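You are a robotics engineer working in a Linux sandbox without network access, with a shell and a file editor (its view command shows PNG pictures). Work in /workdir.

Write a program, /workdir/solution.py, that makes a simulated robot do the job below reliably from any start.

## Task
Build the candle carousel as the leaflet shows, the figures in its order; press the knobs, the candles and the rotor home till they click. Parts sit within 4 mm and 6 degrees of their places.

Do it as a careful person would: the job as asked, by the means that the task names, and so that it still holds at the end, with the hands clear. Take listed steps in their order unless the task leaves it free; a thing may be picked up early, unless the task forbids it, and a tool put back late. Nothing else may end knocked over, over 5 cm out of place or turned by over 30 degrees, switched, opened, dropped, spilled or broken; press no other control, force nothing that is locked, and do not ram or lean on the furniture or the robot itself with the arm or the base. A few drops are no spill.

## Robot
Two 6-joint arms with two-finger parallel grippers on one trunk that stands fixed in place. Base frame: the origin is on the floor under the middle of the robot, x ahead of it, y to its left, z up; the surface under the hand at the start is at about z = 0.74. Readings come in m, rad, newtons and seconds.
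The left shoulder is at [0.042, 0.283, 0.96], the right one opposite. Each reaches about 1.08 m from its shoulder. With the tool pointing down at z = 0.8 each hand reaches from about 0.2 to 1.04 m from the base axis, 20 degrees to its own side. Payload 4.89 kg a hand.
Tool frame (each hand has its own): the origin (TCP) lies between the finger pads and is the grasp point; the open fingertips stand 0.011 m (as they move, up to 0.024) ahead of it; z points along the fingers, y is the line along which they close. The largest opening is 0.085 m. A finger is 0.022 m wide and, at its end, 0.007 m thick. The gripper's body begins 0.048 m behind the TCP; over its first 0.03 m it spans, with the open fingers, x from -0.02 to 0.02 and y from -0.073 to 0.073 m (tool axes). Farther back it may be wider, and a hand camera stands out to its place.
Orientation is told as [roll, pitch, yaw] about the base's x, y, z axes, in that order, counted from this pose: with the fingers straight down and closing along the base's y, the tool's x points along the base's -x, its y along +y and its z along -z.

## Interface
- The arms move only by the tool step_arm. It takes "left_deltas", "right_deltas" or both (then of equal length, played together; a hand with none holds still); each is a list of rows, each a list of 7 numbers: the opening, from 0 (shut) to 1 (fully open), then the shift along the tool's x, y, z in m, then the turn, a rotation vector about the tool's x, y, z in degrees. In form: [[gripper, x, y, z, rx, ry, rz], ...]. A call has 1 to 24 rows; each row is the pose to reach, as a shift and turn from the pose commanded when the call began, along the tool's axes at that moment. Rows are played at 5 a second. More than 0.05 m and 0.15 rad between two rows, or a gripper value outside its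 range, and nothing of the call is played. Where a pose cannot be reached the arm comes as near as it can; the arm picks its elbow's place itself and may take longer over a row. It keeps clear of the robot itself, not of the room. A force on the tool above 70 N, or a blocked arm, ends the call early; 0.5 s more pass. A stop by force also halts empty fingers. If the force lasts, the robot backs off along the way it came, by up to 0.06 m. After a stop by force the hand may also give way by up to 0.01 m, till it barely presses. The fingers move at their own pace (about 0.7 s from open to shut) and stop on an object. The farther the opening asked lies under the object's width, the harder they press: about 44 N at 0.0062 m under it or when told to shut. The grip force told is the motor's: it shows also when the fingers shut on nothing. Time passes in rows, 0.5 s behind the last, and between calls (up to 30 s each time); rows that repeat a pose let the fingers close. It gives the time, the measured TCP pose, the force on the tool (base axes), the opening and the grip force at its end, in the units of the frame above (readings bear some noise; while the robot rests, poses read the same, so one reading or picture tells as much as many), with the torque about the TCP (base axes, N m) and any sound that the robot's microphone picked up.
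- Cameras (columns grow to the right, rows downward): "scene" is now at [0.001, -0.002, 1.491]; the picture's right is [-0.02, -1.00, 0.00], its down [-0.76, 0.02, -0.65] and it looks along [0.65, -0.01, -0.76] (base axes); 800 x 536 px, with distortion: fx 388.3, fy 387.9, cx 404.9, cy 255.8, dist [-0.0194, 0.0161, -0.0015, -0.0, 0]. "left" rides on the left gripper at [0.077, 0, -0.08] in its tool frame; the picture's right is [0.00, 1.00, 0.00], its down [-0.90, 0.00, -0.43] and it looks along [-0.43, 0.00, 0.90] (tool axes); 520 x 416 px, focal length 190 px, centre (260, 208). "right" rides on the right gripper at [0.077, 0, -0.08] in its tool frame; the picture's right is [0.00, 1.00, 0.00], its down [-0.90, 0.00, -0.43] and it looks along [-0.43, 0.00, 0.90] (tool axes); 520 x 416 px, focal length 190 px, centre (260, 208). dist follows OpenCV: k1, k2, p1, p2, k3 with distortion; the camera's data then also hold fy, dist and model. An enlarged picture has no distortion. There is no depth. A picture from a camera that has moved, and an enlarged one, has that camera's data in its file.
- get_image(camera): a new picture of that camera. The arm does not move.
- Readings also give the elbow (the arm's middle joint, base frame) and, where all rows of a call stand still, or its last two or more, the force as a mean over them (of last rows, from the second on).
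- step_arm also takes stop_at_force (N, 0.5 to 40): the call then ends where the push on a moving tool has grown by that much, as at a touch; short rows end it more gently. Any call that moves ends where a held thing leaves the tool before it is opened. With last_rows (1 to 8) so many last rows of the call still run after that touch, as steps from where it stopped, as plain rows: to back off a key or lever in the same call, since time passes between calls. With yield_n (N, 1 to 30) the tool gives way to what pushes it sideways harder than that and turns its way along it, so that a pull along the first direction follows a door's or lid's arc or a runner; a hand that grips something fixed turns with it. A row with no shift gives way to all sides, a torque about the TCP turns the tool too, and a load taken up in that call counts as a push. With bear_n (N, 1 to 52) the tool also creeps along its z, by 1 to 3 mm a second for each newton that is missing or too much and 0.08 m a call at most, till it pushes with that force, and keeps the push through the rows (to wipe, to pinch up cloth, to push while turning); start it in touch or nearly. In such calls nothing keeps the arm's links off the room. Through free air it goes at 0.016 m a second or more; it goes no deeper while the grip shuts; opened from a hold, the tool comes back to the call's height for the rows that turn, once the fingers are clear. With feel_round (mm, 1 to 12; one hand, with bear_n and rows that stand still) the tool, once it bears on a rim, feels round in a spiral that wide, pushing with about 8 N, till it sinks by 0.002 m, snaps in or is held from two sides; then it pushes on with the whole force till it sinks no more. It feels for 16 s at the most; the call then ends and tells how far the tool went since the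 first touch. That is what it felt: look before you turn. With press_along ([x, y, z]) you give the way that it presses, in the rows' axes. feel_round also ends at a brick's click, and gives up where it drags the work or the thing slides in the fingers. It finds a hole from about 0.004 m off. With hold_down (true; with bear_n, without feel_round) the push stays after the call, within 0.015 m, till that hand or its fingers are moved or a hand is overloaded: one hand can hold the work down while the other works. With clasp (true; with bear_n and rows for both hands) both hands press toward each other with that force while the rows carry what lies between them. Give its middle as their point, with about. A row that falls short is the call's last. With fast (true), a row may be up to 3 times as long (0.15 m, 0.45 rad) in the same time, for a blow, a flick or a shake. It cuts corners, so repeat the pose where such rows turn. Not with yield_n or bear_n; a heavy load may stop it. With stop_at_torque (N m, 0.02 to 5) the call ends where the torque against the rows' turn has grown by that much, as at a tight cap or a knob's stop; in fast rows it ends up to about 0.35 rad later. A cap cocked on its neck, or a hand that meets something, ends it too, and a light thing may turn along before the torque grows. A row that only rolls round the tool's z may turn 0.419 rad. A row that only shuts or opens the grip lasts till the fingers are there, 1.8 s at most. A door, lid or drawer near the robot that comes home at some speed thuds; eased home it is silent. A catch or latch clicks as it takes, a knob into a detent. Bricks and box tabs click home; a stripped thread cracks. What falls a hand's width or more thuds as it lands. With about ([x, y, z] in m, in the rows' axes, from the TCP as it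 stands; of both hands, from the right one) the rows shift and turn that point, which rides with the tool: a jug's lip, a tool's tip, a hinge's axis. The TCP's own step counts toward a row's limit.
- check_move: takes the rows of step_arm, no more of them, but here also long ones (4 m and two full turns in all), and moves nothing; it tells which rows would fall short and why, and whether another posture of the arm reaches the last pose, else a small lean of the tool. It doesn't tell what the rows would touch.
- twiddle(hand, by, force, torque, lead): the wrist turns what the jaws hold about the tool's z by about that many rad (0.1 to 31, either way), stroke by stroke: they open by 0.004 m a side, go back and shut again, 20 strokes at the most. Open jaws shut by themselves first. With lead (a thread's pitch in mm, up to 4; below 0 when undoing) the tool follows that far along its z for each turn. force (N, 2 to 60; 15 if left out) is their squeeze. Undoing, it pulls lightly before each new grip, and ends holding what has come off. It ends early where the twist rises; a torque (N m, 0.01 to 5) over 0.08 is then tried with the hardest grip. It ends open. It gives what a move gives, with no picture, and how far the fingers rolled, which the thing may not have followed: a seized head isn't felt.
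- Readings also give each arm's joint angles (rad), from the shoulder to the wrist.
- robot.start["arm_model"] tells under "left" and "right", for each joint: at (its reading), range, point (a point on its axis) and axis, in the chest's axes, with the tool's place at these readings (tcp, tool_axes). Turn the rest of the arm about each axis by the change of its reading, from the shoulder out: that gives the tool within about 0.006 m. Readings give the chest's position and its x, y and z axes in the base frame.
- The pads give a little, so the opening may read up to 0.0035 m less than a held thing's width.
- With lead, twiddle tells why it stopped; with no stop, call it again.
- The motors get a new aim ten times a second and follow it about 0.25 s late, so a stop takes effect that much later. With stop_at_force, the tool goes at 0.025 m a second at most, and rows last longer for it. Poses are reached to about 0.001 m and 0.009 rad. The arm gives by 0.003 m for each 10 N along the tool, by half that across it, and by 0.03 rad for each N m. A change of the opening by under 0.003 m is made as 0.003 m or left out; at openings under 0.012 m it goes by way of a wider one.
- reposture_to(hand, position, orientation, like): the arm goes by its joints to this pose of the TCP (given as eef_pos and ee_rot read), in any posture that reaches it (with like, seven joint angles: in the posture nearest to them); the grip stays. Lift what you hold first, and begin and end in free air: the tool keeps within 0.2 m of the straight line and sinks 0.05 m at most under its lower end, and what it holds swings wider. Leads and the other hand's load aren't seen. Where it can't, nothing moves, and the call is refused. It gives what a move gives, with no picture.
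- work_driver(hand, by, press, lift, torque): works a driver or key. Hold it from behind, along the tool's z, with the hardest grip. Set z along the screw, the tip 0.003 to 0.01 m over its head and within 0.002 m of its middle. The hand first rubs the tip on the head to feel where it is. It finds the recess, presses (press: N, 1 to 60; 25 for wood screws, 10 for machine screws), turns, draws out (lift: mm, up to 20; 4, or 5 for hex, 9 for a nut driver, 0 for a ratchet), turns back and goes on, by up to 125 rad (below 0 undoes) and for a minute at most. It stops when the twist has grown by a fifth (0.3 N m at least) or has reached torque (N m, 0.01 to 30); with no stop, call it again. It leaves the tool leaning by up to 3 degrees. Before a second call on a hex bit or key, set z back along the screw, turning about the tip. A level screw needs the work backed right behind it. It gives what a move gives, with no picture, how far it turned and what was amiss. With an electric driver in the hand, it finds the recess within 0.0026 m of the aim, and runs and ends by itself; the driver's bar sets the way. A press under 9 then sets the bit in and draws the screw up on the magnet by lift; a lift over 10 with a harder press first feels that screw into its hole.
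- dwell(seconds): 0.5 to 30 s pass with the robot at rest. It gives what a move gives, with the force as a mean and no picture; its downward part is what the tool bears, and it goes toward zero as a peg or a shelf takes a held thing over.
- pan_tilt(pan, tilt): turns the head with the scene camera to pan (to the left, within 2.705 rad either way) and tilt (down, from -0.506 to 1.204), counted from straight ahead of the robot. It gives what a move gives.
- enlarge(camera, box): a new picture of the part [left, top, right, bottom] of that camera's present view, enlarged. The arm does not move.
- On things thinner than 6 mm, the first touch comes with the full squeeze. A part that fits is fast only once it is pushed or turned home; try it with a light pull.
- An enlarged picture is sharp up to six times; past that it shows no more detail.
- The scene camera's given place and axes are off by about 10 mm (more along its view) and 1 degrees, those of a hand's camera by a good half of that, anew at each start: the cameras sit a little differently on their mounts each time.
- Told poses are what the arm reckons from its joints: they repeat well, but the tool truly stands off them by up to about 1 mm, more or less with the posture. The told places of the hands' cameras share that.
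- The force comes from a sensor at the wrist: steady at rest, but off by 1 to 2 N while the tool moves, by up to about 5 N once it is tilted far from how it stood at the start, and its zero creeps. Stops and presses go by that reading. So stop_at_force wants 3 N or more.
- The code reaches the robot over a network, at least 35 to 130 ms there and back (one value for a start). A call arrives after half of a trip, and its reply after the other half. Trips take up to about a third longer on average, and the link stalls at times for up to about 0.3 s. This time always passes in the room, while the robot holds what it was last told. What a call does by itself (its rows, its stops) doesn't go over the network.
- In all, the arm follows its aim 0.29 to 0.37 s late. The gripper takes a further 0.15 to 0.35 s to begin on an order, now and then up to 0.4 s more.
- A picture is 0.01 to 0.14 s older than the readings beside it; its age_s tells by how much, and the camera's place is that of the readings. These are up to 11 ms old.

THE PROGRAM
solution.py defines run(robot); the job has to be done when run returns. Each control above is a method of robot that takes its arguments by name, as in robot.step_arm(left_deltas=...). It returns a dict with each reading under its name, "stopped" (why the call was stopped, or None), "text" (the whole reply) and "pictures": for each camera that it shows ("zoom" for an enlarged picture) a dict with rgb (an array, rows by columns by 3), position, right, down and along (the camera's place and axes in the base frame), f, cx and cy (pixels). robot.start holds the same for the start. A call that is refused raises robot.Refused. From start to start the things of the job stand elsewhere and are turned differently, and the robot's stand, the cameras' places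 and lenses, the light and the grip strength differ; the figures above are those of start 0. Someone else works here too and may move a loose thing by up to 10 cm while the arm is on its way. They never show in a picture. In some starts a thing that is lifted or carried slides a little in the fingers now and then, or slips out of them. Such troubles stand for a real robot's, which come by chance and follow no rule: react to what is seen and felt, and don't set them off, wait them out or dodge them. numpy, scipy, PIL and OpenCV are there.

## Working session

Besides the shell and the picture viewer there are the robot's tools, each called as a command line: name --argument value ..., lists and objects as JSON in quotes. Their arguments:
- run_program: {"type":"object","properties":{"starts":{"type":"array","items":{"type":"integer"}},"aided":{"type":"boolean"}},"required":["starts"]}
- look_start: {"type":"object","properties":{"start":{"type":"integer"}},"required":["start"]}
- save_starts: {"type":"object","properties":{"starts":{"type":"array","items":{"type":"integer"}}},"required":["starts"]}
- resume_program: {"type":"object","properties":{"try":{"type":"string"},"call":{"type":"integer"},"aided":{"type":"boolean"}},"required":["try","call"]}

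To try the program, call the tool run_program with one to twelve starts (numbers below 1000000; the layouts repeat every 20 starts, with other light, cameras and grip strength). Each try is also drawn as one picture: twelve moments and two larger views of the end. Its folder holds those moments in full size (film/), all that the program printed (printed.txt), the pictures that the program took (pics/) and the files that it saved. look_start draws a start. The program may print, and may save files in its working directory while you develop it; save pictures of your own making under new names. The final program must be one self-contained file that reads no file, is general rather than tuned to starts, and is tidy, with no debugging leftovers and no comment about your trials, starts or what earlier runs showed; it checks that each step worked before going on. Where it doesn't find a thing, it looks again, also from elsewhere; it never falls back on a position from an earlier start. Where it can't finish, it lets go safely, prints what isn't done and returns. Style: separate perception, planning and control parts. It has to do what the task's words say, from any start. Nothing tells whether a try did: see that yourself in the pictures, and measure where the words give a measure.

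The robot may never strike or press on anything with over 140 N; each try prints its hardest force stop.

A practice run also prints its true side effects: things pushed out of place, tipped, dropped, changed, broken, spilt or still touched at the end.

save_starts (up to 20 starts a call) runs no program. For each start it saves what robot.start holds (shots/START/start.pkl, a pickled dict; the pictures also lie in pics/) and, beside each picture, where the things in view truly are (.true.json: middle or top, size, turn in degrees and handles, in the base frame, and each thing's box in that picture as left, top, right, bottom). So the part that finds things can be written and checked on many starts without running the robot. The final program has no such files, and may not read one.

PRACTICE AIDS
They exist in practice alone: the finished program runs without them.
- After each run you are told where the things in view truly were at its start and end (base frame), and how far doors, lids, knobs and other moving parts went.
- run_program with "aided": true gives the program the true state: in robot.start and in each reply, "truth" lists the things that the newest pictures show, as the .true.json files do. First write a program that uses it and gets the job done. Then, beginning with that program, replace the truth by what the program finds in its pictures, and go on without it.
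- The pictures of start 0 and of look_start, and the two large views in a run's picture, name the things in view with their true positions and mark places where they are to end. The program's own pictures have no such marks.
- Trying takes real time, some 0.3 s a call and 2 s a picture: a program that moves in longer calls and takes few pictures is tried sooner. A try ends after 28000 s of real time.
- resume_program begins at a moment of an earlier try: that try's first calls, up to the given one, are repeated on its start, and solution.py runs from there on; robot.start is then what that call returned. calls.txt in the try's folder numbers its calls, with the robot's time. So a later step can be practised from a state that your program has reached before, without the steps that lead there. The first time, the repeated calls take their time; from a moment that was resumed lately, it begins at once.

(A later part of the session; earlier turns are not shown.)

```bash
cd /workdir && cat src/parts.py src/vision.py
```

```text
from shapes import *
# ======================================================================================
# The kit: shapes and colours of its parts (mm, origin under the middle of the foot).
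# ======================================================================================


@dataclass(eq=False)
class Kind:
    """A sort of thing.

    marks: (colour, points in mm); margins: (colour, points that lack it); symmetry: how often it repeats
    in a turn, 0 if it is round; wheel: round as a whole, so that only details show how it is turned.
    """
    name: str
    solids: list
    marks: list
    margins: tuple = ()
    symmetry: int = 0
    wheel: bool = False

    def __post_init__(self):
        self.cloud = np.vstack([solid.surface(max(4 * MM, solid.reach / 25)) for solid in self.solids])
        self.radius = np.hypot(*self.cloud[:, :2].T).max()
        self.height = self.cloud[:, 2].max()
        self.middle = UP * self.height / 2
        self.hull = Block(self.cloud.min(axis=0) / MM, self.cloud.max(axis=0) / MM)


def circle(radius, height, count=8, phase=0.0):
    angle = phase + np.arange(count) * 2 * np.pi / count
    return np.c_[radius * np.cos(angle), radius * np.sin(angle), np.full(count, float(height))]


def column(radius, *heights):
    return np.vstack([circle(radius, height, 6) for height in heights])


def patch(xs, ys, height):
    return np.array([(x, y, height) for x in xs for y in ys], float)


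def tube(outer, inner, low, high, at=(0, 0)):
    return Lathe([(outer, low), (outer, high)], [(outer, high), (inner, high)], (inner, low, high), at)


def blade(angle):
    pitch = about_z(angle) @ turn([BLADE_PITCH, 0, 0])
    corners = np.array([(14, -4.5, 0), (70, -17, 0), (76, 0, 0), (70, 17, 0), (14, 4.5, 0)]) * MM
    return Vane(corners @ pitch.T + UP * 11 * MM)


BLADE_PITCH = 35 * DEG
SOCKET_PLACES = np.array([(74, 0), (-74, 0)])
CUP_PLACES = np.array([(52.7, 62.8), (-52.7, 62.8), (-52.7, -62.8), (52.7, -62.8)])
PEG_PLACES = circle(36, 0, 3, 30 * DEG)[:, :2]
RACK_FLOOR = 5
RACK_PLACES = {"spindle": [(0, 0)], "post": [(-69, 0), (69, 0)],
               "candle": [(-69, 51.5), (-23, 51.5), (23, 51.5), (69, 51.5)]}

BASE = Kind(
    "base",
    [Lathe([(99.8, 0), (99.8, 14.7), (96, 18.4)], [(96, 18.4)]), tube(14.45, 10.95, 18.4, 24.5),
     *(tube(11.3, 6.3, 18.4, 31.8, place) for place in SOCKET_PLACES),
     *(tube(10.8, 7.65, 18.4, 31.1, place) for place in CUP_PLACES)],
    [("walnut", np.vstack([circle(35, 18), circle(58, 18, 12), circle(94, 18, 16)]))],
    ("walnut", circle(116, 10, 16)), symmetry=2, wheel=True)
BEARING = Kind(
    "bearing",
    [Lathe([(8.7, 0), (10, 1.5), (10, 17), (9, 18)], [(4.7, 18)], (4.0, 4, 18))],
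    [("white", column(6.5, 6, 15))], ("white", np.vstack([circle(17, 9), circle(4, 34, 4)])))
SPINDLE = Kind(
    "spindle",
    [Lathe([(2, 0), (3, 1), (3, 174), (2, 175)], [(2, 175)]), Lathe([(8, 15), (8, 20.5), (7.5, 21)], [(7.7, 21)])],
    [("brass", circle(5.5, 19))], ("brass", circle(15, 18)))
TURNTABLE = Kind(
    "turntable",
    [Lathe([(52, 0), (52, 6)], [(52, 6)]), tube(8.5, 3.7, 6, 25),
     *(Lathe([(2.75, 6), (2.75, 15), (2.2, 16)], [(2.2, 16)], at=place) for place in PEG_PLACES)],
    [("pale", np.vstack([circle(25, 6), circle(46, 6, 16)]))], ("pale", circle(61, 3, 16)), symmetry=3, wheel=True)
GNOME = Kind(
    "gnome",
    [Lathe([(11, 0), (12, 1), (12, 11), (8, 28), (6, 30), (7.5, 33), (7.5, 37), (5.8, 40), (1, 52)],
           [(6, 30), (5.8, 40)])],
    [("red", np.vstack([column(8, 5, 14), column(1.5, 44)]))], ("red", circle(19, 10)))
SNOWMAN = Kind(
    "snowman",
    [Lathe([(10, 0), (12, 3), (12, 14.5), (7.3, 22), (8.6, 27), (8.6, 32), (6.5, 37), (8.7, 37), (8.7, 38.5),
            (6, 38.5), (6, 47)], [(6, 47)])],
    [("white", column(9, 5, 12)), ("black", column(3, 43))], ("white", circle(19, 10)))
FIR = Kind(
    "fir",
    [Lathe([(11, 0), (12, 1), (12, 11), (8.5, 21), (10, 21.5), (5.3, 34.5), (7.3, 35), (1, 52)])],
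    [("green", np.vstack([column(8, 5, 14), column(3, 28), column(1.5, 42)]))], ("green", circle(19, 10)))
POST = Kind(
    "post",
    [Lathe([(5, 0), (6, 1), (6, 14), (8, 14), (9, 20), (7, 26), (8, 45), (8.2, 75), (8, 100), (6.8, 117),
            (8.4, 123), (7.5, 126), (4, 126), (4, 147), (3.3, 148)], [(3.3, 148)])],
    [("beech", column(3, 25, 50, 75, 100, 120))], ("beech", np.vstack([circle(17, 45), circle(17, 100)])))
CROSSBAR = Kind(
    "crossbar",
    [Block((-88, -12, 0), (88, 12, 10)),
     *(Lathe([(radius, 9.9), (radius, 10)], [(radius, 10)], at=(x, 0))
       for x, radius in ((-74, 4.8), (0, 4.4), (74, 4.8)))],
    [("walnut", patch((-83, -55, -20, 20, 55, 83), (-7, 7), 8))],
    ("walnut", np.vstack([patch((-70, -25, 25, 70), (-22, 22), 5), patch((-97, 97), (-5, 5), 5)])), symmetry=2)
KNOB = Kind(
    "knob",
    [Lathe([(8, 0), (9, 1), (9, 15), (6.5, 20), (2, 25)], [(4.5, 0)], (4, 0, 13))],
    [("red", np.vstack([column(6, 4, 13), column(1.5, 21)]))],
    ("red", np.vstack([circle(15, 8), circle(12, 23), circle(4, -7, 4), circle(3, 32, 4)])))
CANDLE = Kind(
    "candle",
    [Lathe([(6, 0), (7, 1), (7, 63), (4, 66)], [(4, 66)])],
    [("red", column(3.5, 25, 42, 59))], ("red", circle(14, 42)))
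ROTOR = Kind(
    "rotor",
    [Lathe([(13, 0), (14, 1), (14, 20), (8, 22), (8, 38), (4, 42)], [(4, 42)]),
     *(blade(k * np.pi / 4) for k in range(8))],
    [("walnut", np.vstack([column(9, 18), column(4, 34)]))], ("walnut", circle(30, 14, 16)), symmetry=8, wheel=True)
RACK = Kind(
    "rack",
    [Block((-90, -20, 0), (90, 72, 20))],
    [("pale", patch((-82, -45, 0, 45, 82), (-13, 25, 66), 20)),
     ("red", np.array([(x, y, z) for x, y in RACK_PLACES["candle"] for z in (35, 60)]))],
    ("pale", np.vstack([patch((-60, 0, 60), (-32, 84), 10), patch((-102, 102), (0, 50), 10)])), symmetry=1)

# A leaflet stand: a plate, and a sheet that leans back along x from the plate's front edge.
STAND_PLATE = Block((-95, -210, 0), (95, 210, 3))
STAND_SHEET = Block((-2, -210, 0), (2, 210, 299), make_pose((-95 * MM, 0, 4 * MM), turn([0, 30 * DEG, 0])))
STAND = Kind("leaflet stand", [STAND_PLATE, STAND_SHEET], [], symmetry=1)

CAMERA_BLOCKS = [Block((63, -17, -118), (102, 17, -80)), Block((30, -7, -128), (70, 7, -100))]


def finger_reach(opening):
    """How far the fingertips stand ahead of the TCP: they swing on 57 mm links."""
    sine = (opening / 2 - 5.3 * MM) / (57.15 * MM)
    return 24 * MM - 57.15 * MM * (0.9957 - np.sqrt(1 - sine ** 2))


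@functools.lru_cache(64)
def hand_blocks(opening):
    """The gripper as (block, wanted extra room) in the tool frame."""
    half, tip = opening / 2 / MM, finger_reach(opening) / MM
    knuckle = 66 + 7 * opening / 0.085
    blocks = [(Block((-20, -41, -96), (20, 41, -47)), 3 * MM),
              (Block((-55, -17, -120), (-30, 17, -79)), 4 * MM),
              *((block, 5 * MM) for block in CAMERA_BLOCKS)]
    for side in (-1, 1):
        blocks += [(Block((-11, side * half, tip - 38), (11, side * (half + 7.5), tip)), 0.0),
                   (Block((-11, side * (half + 6), tip - 42), (11, side * (half + 13.5), tip - 6)), 0.0),
                   (Block((-18, side * (half + 1), -60), (18, side * (half + 37), tip - 41)), 2 * MM),
                   (Block((-15, side * 30, -96), (15, side * knuckle, tip - 66)), 3 * MM)]
    return blocks
from parts import *
# ======================================================================================
# Perception, part 1: views, and fitting a known shape to the edges in them.
# ======================================================================================

SHAPE_DOUBT = 0.3 * MM
MOUNT_DOUBT = (0.006, 0.006, 0.01, 0.012, 0.012, 0.012)


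class Camera:
    """A hand camera: its told mount, the correction found for it, and how it sees the table's colour."""

    def __init__(self, picture, tool):
        self.mount = inverse(tool) @ told_pose(picture)
        self.optics = picture["f"], picture["cx"], picture["cy"]
        self.size = picture["rgb"].shape[1::-1]
        self.correction = np.eye(4)
        self.table_tone = np.zeros(3)

    def box_around(self, tool, points, room):
        """The part of the picture that shows these points with some room (m) around them."""
        focal, cx, cy = self.optics
        local = transform(inverse(tool @ self.mount @ self.correction), points)
        depth = np.maximum(local[:, 2:], 0.02)
        pixels, pad = local[:, :2] / depth * focal + (cx, cy), focal * room / depth
        low, high = (pixels - pad).min(axis=0), (pixels + pad).max(axis=0)
        size = np.array(self.size, float)
        half = size / 2 * np.clip(((high - low) / size).max(), 1 / 6, 1)
        centre = np.clip((low + high) / 2, half, size - half)
        return [int(round(value)) for value in (*(centre - half), *(centre + half))]


def told_pose(picture):
    left, _, right = np.linalg.svd(np.c_[picture["right"], picture["down"], picture["along"]])
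    return make_pose(picture["position"], left @ right)


def tone_of(rgb):
    """Log brightness, log red / green and log green / blue."""
    logs = np.log(rgb.astype(np.float32) + 6)
    red, green, blue = logs[..., 0], logs[..., 1], logs[..., 2]
    return np.stack([logs.mean(axis=-1), red - green, green - blue], axis=-1)


def ramp(value, zero, one):
    return np.clip((value - zero) / (one - zero), 0, 1)


def lookup(image, pixels):
    """Bilinear samples of an image at an array of (column, row)."""
    flat = pixels.reshape(-1, 2).astype(np.float32)
    padded = np.zeros((-(-max(len(flat), 1) // 1024) * 1024, 2), np.float32)
    padded[:len(flat)] = flat
    samples = cv2.remap(image, padded.reshape(-1, 1024, 2), None, cv2.INTER_LINEAR, borderMode=cv2.BORDER_REPLICATE)
    return samples.reshape(len(padded), -1)[:len(flat)].reshape(pixels.shape[:-1] + image.shape[2:])


# Colours, told by their tone relative to the table top, which cancels the light and the camera's cast.
COLOURS = {
    "red": lambda light, red, yellow: ramp(red, 0.4, 0.65),
    "green": lambda light, red, yellow: ramp(red, -0.3, -0.5),
    "white": lambda light, red, yellow: ramp(yellow, -0.06, -0.16) * ramp(red, 0.02, -0.05)
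    * ramp(red, -0.45, -0.3) * ramp(light, -0.9, -0.6),
    "black": lambda light, red, yellow: ramp(light, -0.2, -0.55) * ramp(red + yellow, -0.12, -0.3),
    "walnut": lambda light, red, yellow: ramp(light, -0.12, -0.32) * ramp(red - 0.5 * yellow, 0.04, 0.12)
    * ramp(red, 0.85, 0.6),
    "brass": lambda light, red, yellow: ramp(yellow, 0.2, 0.5) * ramp(red, -0.4, -0.25),
    "beech": lambda light, red, yellow: ramp(red + yellow, 0.08, 0.25) * ramp(red, 0.55, 0.35),
    "pale": lambda light, red, yellow: ramp(light, -0.1, 0.35) * ramp(yellow, -0.32, -0.22),
    "paper": lambda light, red, yellow: ndimage.binary_fill_holes((red + yellow < -0.18) & (light > -1.2)),
    "table": lambda light, red, yellow: ramp(np.abs(red), 0.13, 0.08) * ramp(np.abs(yellow), 0.17, 0.11)
    * ramp(light, -0.9, -0.6),
}


class View:
    """One picture with the camera's place; the hand that carries the camera, and its load, hide part of it."""

    def __init__(self, picture, camera, opening, load=None):
        self.rgb, self.camera, self.told = picture["rgb"], camera, told_pose(picture)
        self.focal = picture["f"]
        self.centre = np.array([picture["cx"], picture["cy"]]) - 0.5
        self.size = np.array(self.rgb.shape[1::-1])
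        self.tool = self.told @ inverse(camera.mount)
        self.screens = [([block for block, _ in hand_blocks(opening) if block not in CAMERA_BLOCKS], self.tool)]
        if load:
            self.screens.append((load.kind.solids, self.tool @ load.pose))
        self.cache = {}
        self.masked = np.zeros(self.rgb.shape[:2], np.uint8)
        for solids, frame in self.screens:
            self.mask(solids, frame)

    @property
    def pose(self):
        return self.told @ self.camera.correction

    def project(self, points):
        local = transform(inverse(self.pose), points)
        return local[..., :2] / np.maximum(local[..., 2:], 1e-3) * self.focal + self.centre

    def shows(self, pixels, border=2):
        return np.all((pixels > border) & (pixels < self.size - 1 - border), axis=-1)

    def mask(self, solids, frame):
        """Takes the pixels that these solids cover out of the search for other things."""
        for solid in solids:
            points = transform(frame, solid.shell)
            points = points[transform(inverse(self.pose), points)[:, 2] > 0.01]
            if len(points) > 2:
                hull = cv2.convexHull(np.round(self.project(points)).astype(np.int32))
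                cv2.fillConvexPoly(self.masked, hull, 1)
                cv2.polylines(self.masked, [hull], True, 1, 3)

    def pixel_size(self, point):
        return max(transform(inverse(self.pose), point)[2], 0.02) / self.focal

    def smooth(self, blur):
        blur = round(2 * blur) / 2
        if blur not in self.cache:
            self.cache[blur] = cv2.GaussianBlur(np.log(self.rgb.astype(np.float32) + 25), (0, 0), blur)
        return self.cache[blur]

    def colour(self, name):
        if name not in self.cache:
            tone = tone_of(cv2.GaussianBlur(self.rgb, (0, 0), 0.8)) - self.camera.table_tone
            self.cache[name] = COLOURS[name](*np.moveaxis(tone, -1, 0)).astype(np.float32)
        return self.cache[name]

    def outline(self, kind, pose, others=()):
        """The visible edges of a thing, as points and tangents in its own frame."""
        place = self.pose[:3, 3]
        eye = transform(inverse(pose), place)
        spacing = max(4 * self.pixel_size(transform(pose, kind.middle)), 0.6 * MM)
        points, tangents = map(np.vstack, zip(*(solid.edges(eye, spacing) for solid in kind.solids)))
        keep = self.shows(self.project(transform(pose, points)))
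        points, tangents = points[keep], tangents[keep]
        screens = [(kind.solids, pose), *self.screens, *((other.kind.solids, other.pose) for other in others)]
        for (solids, frame), margin in zip(screens, [0.15 * MM] + [-0.4 * MM] * len(screens)):
            into = inverse(frame)
            keep = ~hidden_by(solids, transform(into @ pose, points), transform(into, place), margin)
            points, tangents = points[keep], tangents[keep]
        return points, tangents

    def normals(self, points, tangents):
        run = unit(self.project(points + 0.1 * MM * tangents) - self.project(points))
        return np.stack([run[..., 1], -run[..., 0]], axis=-1)

    def match(self, points, tangents, reach):
        """Finds an edge within `reach` pixels of each point.

        Gives how each point's image moves across its edge as the point moves, the gaps, and the contrasts.
        """
        pixels, normals = self.project(points), self.normals(points, tangents)
        offsets = np.arange(-np.ceil(2 * reach) - 3, np.ceil(2 * reach) + 4) / 2
        across = pixels[:, None] + offsets[:, None] * normals[:, None]
        along = normals[:, None, ::-1] * (1.5, -1.5)
        profile = sum(lookup(self.smooth(1.0), across + k * along) for k in (-1, 0, 1)) / 3
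        slope, offsets = np.linalg.norm(profile[:, 2:] - profile[:, :-2], axis=-1), offsets[1:-1]
        peaks = (slope[:, 1:-1] >= slope[:, :-2]) & (slope[:, 1:-1] >= slope[:, 2:])
        merit = np.sqrt(slope[:, 1:-1]) * peaks * np.exp(-(offsets[1:-1] / reach) ** 2)
        rows, best = np.arange(len(points)), merit.argmax(axis=1) + 1
        before, peak, after = (slope[rows, best + k] for k in (-1, 0, 1))
        gaps = offsets[best] + 0.25 * np.clip((before - after) / np.minimum(before - 2 * peak + after, -1e-9), -2, 2)
        return self.motion(points, normals), gaps, ramp(peak * (merit.max(axis=1) > 0), 0.012, 0.045)

    def motion(self, points, directions):
        """How fast each point's image moves in its direction as the point moves along x, y and z."""
        slant = np.sum(directions * (self.project(points) - self.centre), axis=1, keepdims=True) / self.focal
        depth = transform(inverse(self.pose), points)[:, 2:]
        return np.c_[directions, -slant] @ self.pose[:3, :3].T * self.focal / depth


@dataclass(eq=False)
class Thing:
    kind: Kind
    pose: np.ndarray
    quality: float = 1.0

    @property
    def middle(self):
        return transform(self.pose, self.kind.middle)

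    @property
    def cloud(self):
        return transform(self.pose, self.kind.cloud)


def shifts(*vectors):
    """Ways in which a pose may be off, as rows of (shift, turn), each one standard deviation long."""
    return np.c_[np.array(vectors, float), np.zeros((len(vectors), 3))]


def turns(pose, pivot, *vectors):
    return np.c_[np.cross(vectors, pose[:3, 3] - pivot), np.array(vectors, float)]


def best_aligned(kind, poses, views, step, others=()):
    """Of nearby poses, `step` metres apart, the one whose outline lies on the most edges, with its score."""
    poses = np.array(poses)
    nominal, scores = poses[len(poses) // 2], np.zeros(len(poses))
    for view in views:
        points, tangents = view.outline(kind, nominal, others)
        if len(points) < 8:
            continue
        pick = np.linspace(0, len(points) - 1, min(len(points), 220)).astype(int)
        points, tangents = points[pick], tangents[pick]
        blur = np.clip(0.45 * step / view.pixel_size(transform(nominal, kind.middle)), 1.0, 5.0)
        image = view.smooth(blur)
        for chunk in np.array_split(np.arange(len(poses)), len(poses) // 1500 + 1):
            axes = poses[chunk, :3, :3].transpose(0, 2, 1)
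            world = points @ axes + poses[chunk, None, :3, 3]
            pixels, normals = view.project(world), blur * view.normals(world, tangents @ axes)
            across, along = (np.linalg.norm(lookup(image, pixels + d) - lookup(image, pixels - d), axis=-1)
                             for d in (normals, normals[..., ::-1] * (1, -1)))
            contrast = np.maximum(across - along, 0)
            scores[chunk] += np.sum(contrast / (contrast + 0.12) * view.shows(pixels), axis=1)
    return scores.max(), poses[scores.argmax()]


def edge_equations(view, pose, outline, reach):
    """Weighted least-squares rows for a shift and turn of the pose, and how many points sit on edges."""
    points, tangents = transform(pose, outline[0]), outline[1] @ pose[:3, :3].T
    motion, gaps, contrast = view.match(points, tangents, reach)
    variance = 0.6 ** 2 + (SHAPE_DOUBT / view.pixel_size(points.mean(axis=0))) ** 2
    weights = contrast / (1 + (gaps / (0.35 * reach)) ** 2) * min(1.0, 60 / len(points)) / variance
    rows = np.c_[motion, np.cross(points - pose[:3, 3], motion)]
    return rows, gaps, weights, np.sum(contrast * ramp(np.abs(gaps), 1.8, 1.0))


def fit(thing, views, freedom, start=None, slack=1.5 * MM, others=()):
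    """Refines a thing's pose on the edges, within `freedom` of its present pose."""
    pose = thing.pose if start is None else start
    state = np.linalg.lstsq(freedom.T, offset(thing.pose, pose), rcond=None)[0]
    for round_, share in enumerate((1, 1, 0.7, 0.5, 0.35, 0.25, 0.2, 0.2)):
        if round_ in (0, 3):
            outlines = [(view, view.outline(thing.kind, pose, others)) for view in views]
            outlines = [(view, outline) for view, outline in outlines if len(outline[0]) >= 8]
        system, pull, found = np.eye(len(state)), -state, 0.0
        for view, outline in outlines:
            reach = np.clip(share * slack / view.pixel_size(transform(pose, thing.kind.middle)), 2.0, 14.0)
            rows, gaps, weights, hits = edge_equations(view, pose, outline, reach)
            rows = rows @ freedom.T
            system, pull, found = system + rows.T * weights @ rows, pull + rows.T @ (weights * gaps), found + hits
        step = np.linalg.solve(system, pull)
        state, pose = state + step, nudged(pose, step @ freedom)
    return Thing(thing.kind, pose, found / max(sum(len(outline[0]) for _, outline in outlines), 1))


def pose_grid(pose, *sweeps):
    """Poses around one pose; each sweep is (row of shift and turn for one step, steps to either side)."""
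    ranges = [np.arange(-count, count + 1) for _, count in sweeps]
    steps = np.array(list(itertools.product(*ranges))) @ np.array([row for row, _ in sweeps])
    poses = np.tile(np.eye(4), (len(steps), 1, 1))
    poses[:, :3, :3] = Rotation.from_rotvec(steps[:, 3:]).as_matrix() @ pose[:3, :3]
    poses[:, :3, 3] = pose[:3, 3] + steps[:, :3]
    return poses


def point_equations(view, pose, points, targets):
    """Least-squares rows, gaps and weights that bring points of a thing onto given pixels."""
    points, directions = np.tile(transform(pose, points), (2, 1)), np.repeat(np.eye(2), len(points), axis=0)
    motion = view.motion(points, directions)
    gaps = np.sum((np.tile(targets, (2, 1)) - view.project(points)) * directions, axis=1)
    return np.c_[motion, np.cross(points - pose[:3, 3], motion)], gaps, np.ones(len(gaps))


def calibration_step(prior, pose, equations, height_doubt):
    """One step toward the camera mounts and the base pose that meet each (view, rows, gaps, weights)."""
    cameras = list(dict.fromkeys(view.camera for view, *_ in equations))
    doubts = np.r_[0.02, 0.02, height_doubt, 0.001, 0.001, 0.05, np.tile(MOUNT_DOUBT, len(cameras))]
    system = np.eye(len(doubts))
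    pull = -np.concatenate([offset(prior, pose), *(offset(np.eye(4), each.correction) for each in cameras)]) / doubts
    for view, rows, gaps, weights in equations:
        axes, lever = view.pose[:3, :3], pose[:3, 3] - view.pose[:3, 3]
        own = -np.c_[rows[:, :3] @ axes, (rows[:, 3:] + np.cross(lever, rows[:, :3])) @ axes]
        rows = np.hstack([rows, *(own * (each is view.camera) for each in cameras)]) * doubts
        system, pull = system + rows.T * weights @ rows, pull + rows.T @ (weights * gaps)
    steps = (np.linalg.solve(system, pull) * doubts).reshape(-1, 6)
    for camera, step in zip(cameras, steps[1:]):
        camera.correction = camera.correction @ nudged(np.eye(4), step)
    return nudged(pose, steps[0])


def calibrate(views, base, slack, height_doubt, sightings=()):
    """Finds the cameras' true mounts, with the base's pose, from views of the base from several sides.

    sightings: (view, the base where that view shows it), to start from if a mount is far off.
    """
    pose, points = base.pose, circle(70, 25) * MM
    targets = [(view, view.project(transform(seen.pose, points))) for view, seen in sightings]
    for _ in range(3 if targets else 0):
        equations = [(view, *point_equations(view, pose, points, pixels)) for view, pixels in targets]
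        pose = calibration_step(base.pose, pose, equations, height_doubt)
    for round_, share in enumerate((1, 1, 0.7, 0.5, 0.3, 0.2, 0.1, 0.1, 0.1, 0.1)):
        if round_ in (0, 4):
            outlines = [(view, view.outline(BASE, pose)) for view in views]
            outlines = [(view, outline) for view, outline in outlines if len(outline[0]) >= 40]
        reaches = [np.clip(share * slack / view.pixel_size(pose[:3, 3]), 2.0, 10.0) for view, _ in outlines]
        found = [(view, *edge_equations(view, pose, outline, reach)) for (view, outline), reach in zip(outlines, reaches)]
        pose = calibration_step(base.pose, pose, [each[:4] for each in found], height_doubt)
    return Thing(BASE, pose, sum(each[4] for each in found) / max(sum(len(outline[0]) for _, outline in outlines), 1))
```

```bash
cd /workdir && cat src/search.py src/kinematics.py
```

```text
from vision import *
# ======================================================================================
# Perception, part 2: searching the table for things.
# ======================================================================================

TABLE_HEIGHT = 0.74
WORK_AREA = np.array([(0.2, -0.75), (1.15, 0.75)])


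def table_grid(area, spacing, height):
    xs, ys = (np.arange(low, high, spacing) for low, high in area.T)
    return np.stack(np.meshgrid(xs, ys, [height], indexing="ij"), axis=-1)[:, :, 0]


def table_tone(views):
    """The commonest tone in the middle of the table."""
    grid = table_grid(np.array([(0.35, -0.45), (0.85, 0.45)]), 0.01, TABLE_HEIGHT)
    pixels = [view.project(grid) for view in views]
    tones = np.vstack([tone_of(lookup(view.rgb, at[view.shows(at)])) for view, at in zip(views, pixels)])
    tone = np.median(tones, axis=0)
    for _ in range(6):
        tone = np.median(tones[np.all(np.abs(tones - tone) < (0.4, 0.08, 0.1), axis=1)], axis=0)
    return tone


def colour_sums(name, points, views):
    """How much of a colour the views see at each point, and how many of them see the point."""
    total, count = np.zeros((2, *points.shape[:-1]), np.float32)
    for view in views:
        pixels = view.project(points)
        seen = view.shows(pixels)
        seen[seen] = lookup(view.masked, pixels[seen]) == 0
        total[seen] += lookup(view.colour(name), pixels[seen])
        count += seen
    return total, count


def colour_scores(kind, poses, views):
    """How well the colours fit a thing of this kind at each pose: 1 at best, 0 on the bare table."""
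    def share(name, points):
        world = (points * MM) @ poses[:, :3, :3].transpose(0, 2, 1) + poses[:, None, :3, 3]
        total, count = colour_sums(name, world, views)
        return total / (count + 0.06 * np.sqrt(len(views))), count > 0

    marks = np.mean([share(*mark)[0].mean(axis=1) for mark in kind.marks], axis=0)
    spill, seen = share(*kind.margins)
    return marks - spill.sum(axis=1) / np.maximum(seen.sum(axis=1), 1)


def resting_poses(kind, lying, spacing):
    """The ways in which a thing can rest with its middle over the origin."""
    if lying:
        count = int(np.clip(np.pi * kind.height / spacing, 16, 72))
        axes = [about_z(yaw) @ turn([0, np.pi / 2, 0]) for yaw in np.arange(count) * 2 * np.pi / count]
        return np.array([make_pose(UP * kind.radius - each @ kind.middle, each) for each in axes])
    period = 2 * np.pi / max(kind.symmetry, 1)
    count = int(period * kind.radius / spacing / 1.5) if kind.symmetry and not kind.wheel else 1
    return np.array([upright((0, 0, 0), yaw) for yaw in np.arange(count) * period / count])


def candidates(kind, lying, views, floor, area=WORK_AREA, limit=6):
    """The places where the colours look most like a thing of this kind, as (score, pose), best first."""
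    spacing = np.clip(kind.radius / 10, 3 * MM, 20 * MM)
    rests = resting_poses(kind, lying, spacing)
    marks, margins = (transform(rests[0], points * MM) for _, points in (kind.marks[0], kind.margins))
    core, rim = (points[np.hypot(*points[:, :2].T).argmin()] for points in (marks, margins))
    grid = table_grid(area, spacing, floor)
    total, count = colour_sums(kind.marks[0][0], grid + UP * core[2], views)
    inside = ndimage.maximum_filter(total / (count + 0.1), 2 * round(np.hypot(*core[:2]) / spacing) + 1)
    outside = ndimage.minimum_filter(total / (count + 0.1), 2 * round(np.hypot(*rim[:2]) / spacing) + 5)
    spots = grid[inside - outside > 0.3]
    if not len(spots):
        return []
    poses = np.tile(rests, (len(spots), 1, 1, 1))
    poses[:, :, :3, 3] += spots[:, None]
    poses = poses.reshape(-1, 4, 4)
    scores = np.concatenate([colour_scores(kind, chunk, views) for chunk in np.array_split(poses, len(poses) // 4000 + 1)])
    middles, found = poses[:, :3, :3] @ kind.middle + poses[:, :3, 3], []
    while len(found) < limit and scores.max() > 0.1:
        best = scores.argmax()
        found.append((scores[best], poses[best]))
        scores[np.linalg.norm(middles - middles[best], axis=1) < max(kind.radius, kind.height / 2 * lying, 15 * MM)] = 0
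    return found


def lies(pose):
    return lean_of(pose) > 45 * DEG


def aligned(kind, pose, views, reach, others=(), turn_known=True):
    """The pose slid over the table by up to `reach`, and turned, till its outline lies on edges."""
    step, middle = reach / 3, transform(pose, kind.middle)
    slides = [(row, 3) for row in shifts((step, 0, 0), (0, step, 0))]
    if not (kind.symmetry or lies(pose)):
        return best_aligned(kind, pose_grid(pose, *slides), views, step, others)[1]
    swing = min(step / max(kind.radius, kind.height / 2), 8 * DEG)
    sweep = (turns(pose, middle, UP * swing)[0], 3)
    pose = best_aligned(kind, pose_grid(pose, *slides, sweep), views, step, others)[1]
    if kind.wheel and not turn_known:
        sweep = (np.r_[0, 0, 0, UP * 2.5 * DEG], 4)
        starts = [pose @ upright((0, 0, 0), yaw) for yaw in np.arange(0, 2 * np.pi / kind.symmetry, 22.5 * DEG)]
        slides = [(row / 2, 1) for row, _ in slides]
        pose = max((best_aligned(kind, pose_grid(start, *slides, sweep), views, step, others) for start in starts),
                   key=lambda found: found[0])[1]
    return pose


def table_freedom(thing, reach):
    """How a thing that rests on a level surface may be off."""
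    freedom = shifts((reach, 0, 0), (0, reach, 0), (0, 0, 1.2 * MM))
    if thing.kind.symmetry or lies(thing.pose):
        freedom = np.vstack([freedom, turns(thing.pose, thing.middle, UP * 10 * DEG)])
    return freedom


def sharpen(thing, views, reach, others=(), turn_known=True):
    """Measures a resting thing that is within `reach` of where it is thought to be."""
    start = Thing(thing.kind, aligned(thing.kind, thing.pose, views, reach, others, turn_known))
    return fit(start, views, table_freedom(start, reach), slack=reach / 2, others=others)


def nearest_turn(thing, pose):
    """Of the poses in which a thing looks the same, the one that is turned most like this pose."""
    yaw = heading((inverse(thing.pose) @ pose)[:3, 0])
    return thing.pose @ upright((0, 0, 0), yaw - wrap(yaw, 2 * np.pi / thing.kind.symmetry))


def find_base(cameras, views):
    """Finds the base and uses it to correct the cameras' mounts."""
    for camera in cameras:
        camera.table_tone = table_tone([view for view in views if view.camera is camera])
    for _, rough in candidates(BASE, False, views, TABLE_HEIGHT, limit=3):
        sightings = []
        for camera in cameras:
            own = [view for view in views if view.camera is camera]
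            camera.correction = np.eye(4)
            base = Thing(BASE, aligned(BASE, rough, own, 18 * MM, turn_known=False))
            for slack in (12 * MM, 4 * MM):
                base = calibrate(own, base, slack, 0.3 * MM)
            sightings += [(view, base) for view in own if view.shows(view.project(base.middle))]
        for _, seen in sightings:
            seen.pose = nearest_turn(seen, base.pose)
        base = calibrate(views, base, 3 * MM, 0.3 * MM, sightings)
        if base.quality > 0.7:
            return base
    return None


def recalibrate(views, base):
    """Corrects a camera's mount anew, from close views of the base."""
    sightings = []
    for view in views:
        sweeps = [(row, 4) for row in shifts(*np.eye(3) * 3 * MM)]
        start = Thing(BASE, best_aligned(BASE, pose_grid(base.pose, *sweeps), [view], 3 * MM)[1])
        seen = fit(start, [view], np.diag([0.005] * 3 + [0.02] * 3), slack=3 * MM)
        if seen.quality > 0.7:
            sightings.append((view, seen))
    return calibrate(views, base, 2 * MM, 2 * MM, sightings)


def table_top(views, floor):
    """A grid over the table's plane, and which of its points are on the table."""
    grid = table_grid(WORK_AREA + [(-0.1, -0.25), (0.1, 0.25)], 5 * MM, floor)
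    total, count = colour_sums("table", grid, views)
    labels, _ = ndimage.label(ndimage.binary_opening(total > 0.6 * count + 0.1, iterations=2))
    bare = labels == np.bincount(labels[labels > 0]).argmax()
    hull = cv2.convexHull(cv2.findNonZero(bare.astype(np.uint8)))
    return grid, cv2.fillConvexPoly(np.zeros(bare.shape, np.uint8), hull, 1) > 0


def find_stands(views, grid, on_table):
    """The leaflet stands: oblongs of paper on the table, with a sheet that leans one way or the other."""
    total, count = colour_sums("paper", grid, views)
    paper = ndimage.binary_opening(ndimage.binary_fill_holes((total > 0.6 * count) & on_table), np.ones((9, 9)))
    found, stands = [], []
    for contour in cv2.findContours(paper.astype(np.uint8), cv2.RETR_EXTERNAL, cv2.CHAIN_APPROX_NONE)[0]:
        columns, rows = cv2.approxPolyDP(contour, 2.5, True)[:, 0].T
        corners = grid[rows, columns]
        for start, end in zip(corners, np.roll(corners, 1, axis=0)):
            if np.linalg.norm(end - start) < 0.15:
                continue
            for corner, other, side in itertools.product((start, end), (start, end), (-1, 1)):
                along = unit(other - corner)
                middle = corner + STAND_PLATE.half[1] * along + STAND_PLATE.half[0] * side * np.cross(UP, along)
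                pose = upright(middle, heading(along) + np.pi / 2)
                covered = STAND_PLATE.distance(transform(inverse(pose), grid[::3, ::3])) < 1 * MM
                if along.any() and covered.any() and paper[::3, ::3][covered].mean() > 0.6:
                    found += [sharpen(Thing(STAND, pose @ upright((0, 0, 0), half)), views, 15 * MM)
                              for half in (0, np.pi)]
    for stand in sorted(found, key=lambda stand: -stand.quality):
        if stand.quality > 0.65 and all(np.linalg.norm(stand.middle - other.middle) > 0.4 for other in stands):
            stands.append(stand)
    return stands


def find_part(kind, views, floor, postures, area=WORK_AREA, others=(), tries=3):
    """The likeliest thing of this kind that rests on the table in one of the postures (lying or not)."""
    found = []
    for lying in postures:
        for _, rough in candidates(kind, lying, views, floor, area, tries):
            ends = (0, np.pi) if lying else (0,)
            middle = make_pose(transform(rough, kind.middle))
            for yaw in ends:
                pose = middle @ upright((0, 0, 0), yaw) @ inverse(middle) @ rough
                thing = sharpen(Thing(kind, pose), views, max(6 * MM, kind.radius / 7), others, turn_known=False)
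                found.append((likeness(thing, views), thing))
    score, thing = max(found, key=lambda pair: pair[0], default=(0, None))
    return thing if score > 0.25 else None


def likeness(thing, views):
    return thing.quality * colour_scores(thing.kind, thing.pose[None], views)[0]


def find_clutter(views, grid, on_table):
    """Points that fill whatever else stands on the table: no view sees the table's colour through them."""
    total, count = colour_sums("table", grid + UP * 3 * MM, views)
    covered = ndimage.binary_opening((total < 0.35 * count) & ndimage.binary_erosion(on_table, iterations=3))
    layer, points = grid[::2, ::2][covered[::2, ::2]] + UP * 3 * MM, [np.zeros((0, 3))]
    for _ in range(20):
        points.append(layer)
        layer = layer + UP * 15 * MM
        total, count = colour_sums("table", layer, views)
        layer = layer[total < 0.35 * count]
    return np.vstack([*points, *(each + UP * 12 * MM for each in points)])


class Scene:
    """What is known of the table: the base, the parts built onto it, the loose parts and the rest."""

    def __init__(self, base, views):
        self.base, self.floor = base, base.pose[2, 3]
        self.built, self.loose = [], []
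        self.rack = None
        grid, on_table = table_top(views, self.floor)
        self.stands = find_stands(views, grid, on_table)
        self.mask(views, self.things)
        self.find_rack(views)
        for kind in (TURNTABLE, ROTOR, CROSSBAR, FIR, SNOWMAN, GNOME, BEARING, KNOB, KNOB):
            self.find_loose(kind, views, [kind is KNOB])
        self.places = grid[::4, ::4][ndimage.binary_erosion(on_table, iterations=24)[::4, ::4]]
        clutter = find_clutter(views, grid, on_table)
        known = cKDTree(np.vstack([thing.cloud[:, :2] for thing in (base, *self.loose)]))
        self.clutter = clutter[known.query(clutter[:, :2])[0] > 10 * MM]

    @property
    def things(self):
        return [self.base, *self.built, *self.loose, *self.stands, *([self.rack] if self.rack else [])]

    def near(self, point, reach, *besides):
        return [thing for thing in self.things if thing not in besides
                and np.linalg.norm((thing.middle - point)[:2]) < reach + thing.kind.radius]

    @staticmethod
    def mask(views, things):
        for view, thing in itertools.product(views, things):
            view.mask(thing.kind.solids, thing.pose)

    def find_rack(self, views):
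        self.rack = find_part(RACK, views, self.floor, [False], others=self.stands, tries=2)
        if self.rack:
            held = [Thing(kind, self.rack.pose @ upright(np.r_[place, RACK_FLOOR] * MM))
                    for kind in (SPINDLE, POST, CANDLE) for place in RACK_PLACES[kind.name]]
            self.loose += held
            self.mask(views, [self.rack, *held])

    def find_loose(self, kind, views, postures, area=WORK_AREA):
        part = find_part(kind, views, self.floor, postures, area, self.stands)
        if part:
            self.loose.append(part)
            self.mask(views, [part])
        return part

    def move_base(self, pose):
        change = pose @ inverse(self.base.pose)
        for thing in (self.base, *self.built):
            thing.pose = change @ thing.pose
from search import *
# ======================================================================================
# Planning, part 1: the arm's postures.
# ======================================================================================


class Kinematics:
    """Elbow-up postures of one arm, measured from the model that the robot tells."""

    def __init__(self, model, chest):
        points, axes = np.array(model["point"]) + chest, np.array(model["axis"])
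        self.root, self.side = points[0], np.sign(points[0, 1])
        self.upper_arm, self.forearm = (np.linalg.norm(np.cross(points[b] - points[a], axes[1]))
                                        for a, b in ((1, 3), (3, 4)))
        self.offset = (points[6] - points[0]) @ axes[1]
        self.wrist = abs((points[6] - points[5]) @ axes[5])
        self.tool = abs((model["tcp"] + chest - points[5]) @ axes[6])
        self.limits = np.delete(np.array(model["range"]), 2, axis=0)

    def posture(self, pose):
        """Joint angles and points along the middle of the links for a tool pose, or None if out of reach."""
        along = pose[:3, 2]
        centre = pose[:3, 3] - self.tool * along
        span = np.linalg.norm((centre - self.root)[:2])
        if span < 2 * abs(self.offset):
            return None
        azimuth = heading(centre - self.root) - np.arcsin(self.offset / span)
        ahead, across = about_z(azimuth).T[:2]
        if abs(along @ across) > 0.82:
            return None
        swivel = unit(np.cross(along, across))
        wrist = centre - self.wrist * swivel - self.offset * across
        out, rise = (wrist - self.root) @ ahead, (wrist - self.root)[2]
        cosine = (out ** 2 + rise ** 2 - self.upper_arm ** 2 - self.forearm ** 2) / (2 * self.upper_arm * self.forearm)
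        if abs(cosine) > 0.97:
            return None
        bend = np.arccos(cosine)
        lift = np.arctan2(out, rise) - np.arctan2(self.forearm * np.sin(bend), self.upper_arm + self.forearm * cosine)
        joints = np.array([-self.side * azimuth, lift, bend, lift + bend + np.arctan2(swivel[2], swivel @ ahead),
                           np.arccos(-self.side * along @ across),
                           -self.side * np.arctan2(swivel @ pose[:3, 1], -swivel @ pose[:3, 0])])
        if np.any(joints < self.limits[:, 0] + 0.12) or np.any(joints > self.limits[:, 1] - 0.12):
            return None
        elbow = self.root + self.upper_arm * (np.sin(lift) * ahead + np.cos(lift) * UP)
        inward = np.sign(self.offset) * across
        knee = centre - self.wrist * swivel
        links = [(elbow, wrist), (wrist - 0.03 * inward, knee), (knee - 0.035 * swivel, centre),
                 (centre - 0.035 * along, centre + 0.06 * along)]
        return joints, np.vstack([np.linspace(start, end, count) for (start, end), count in zip(links, (14, 7, 6, 4))])
```

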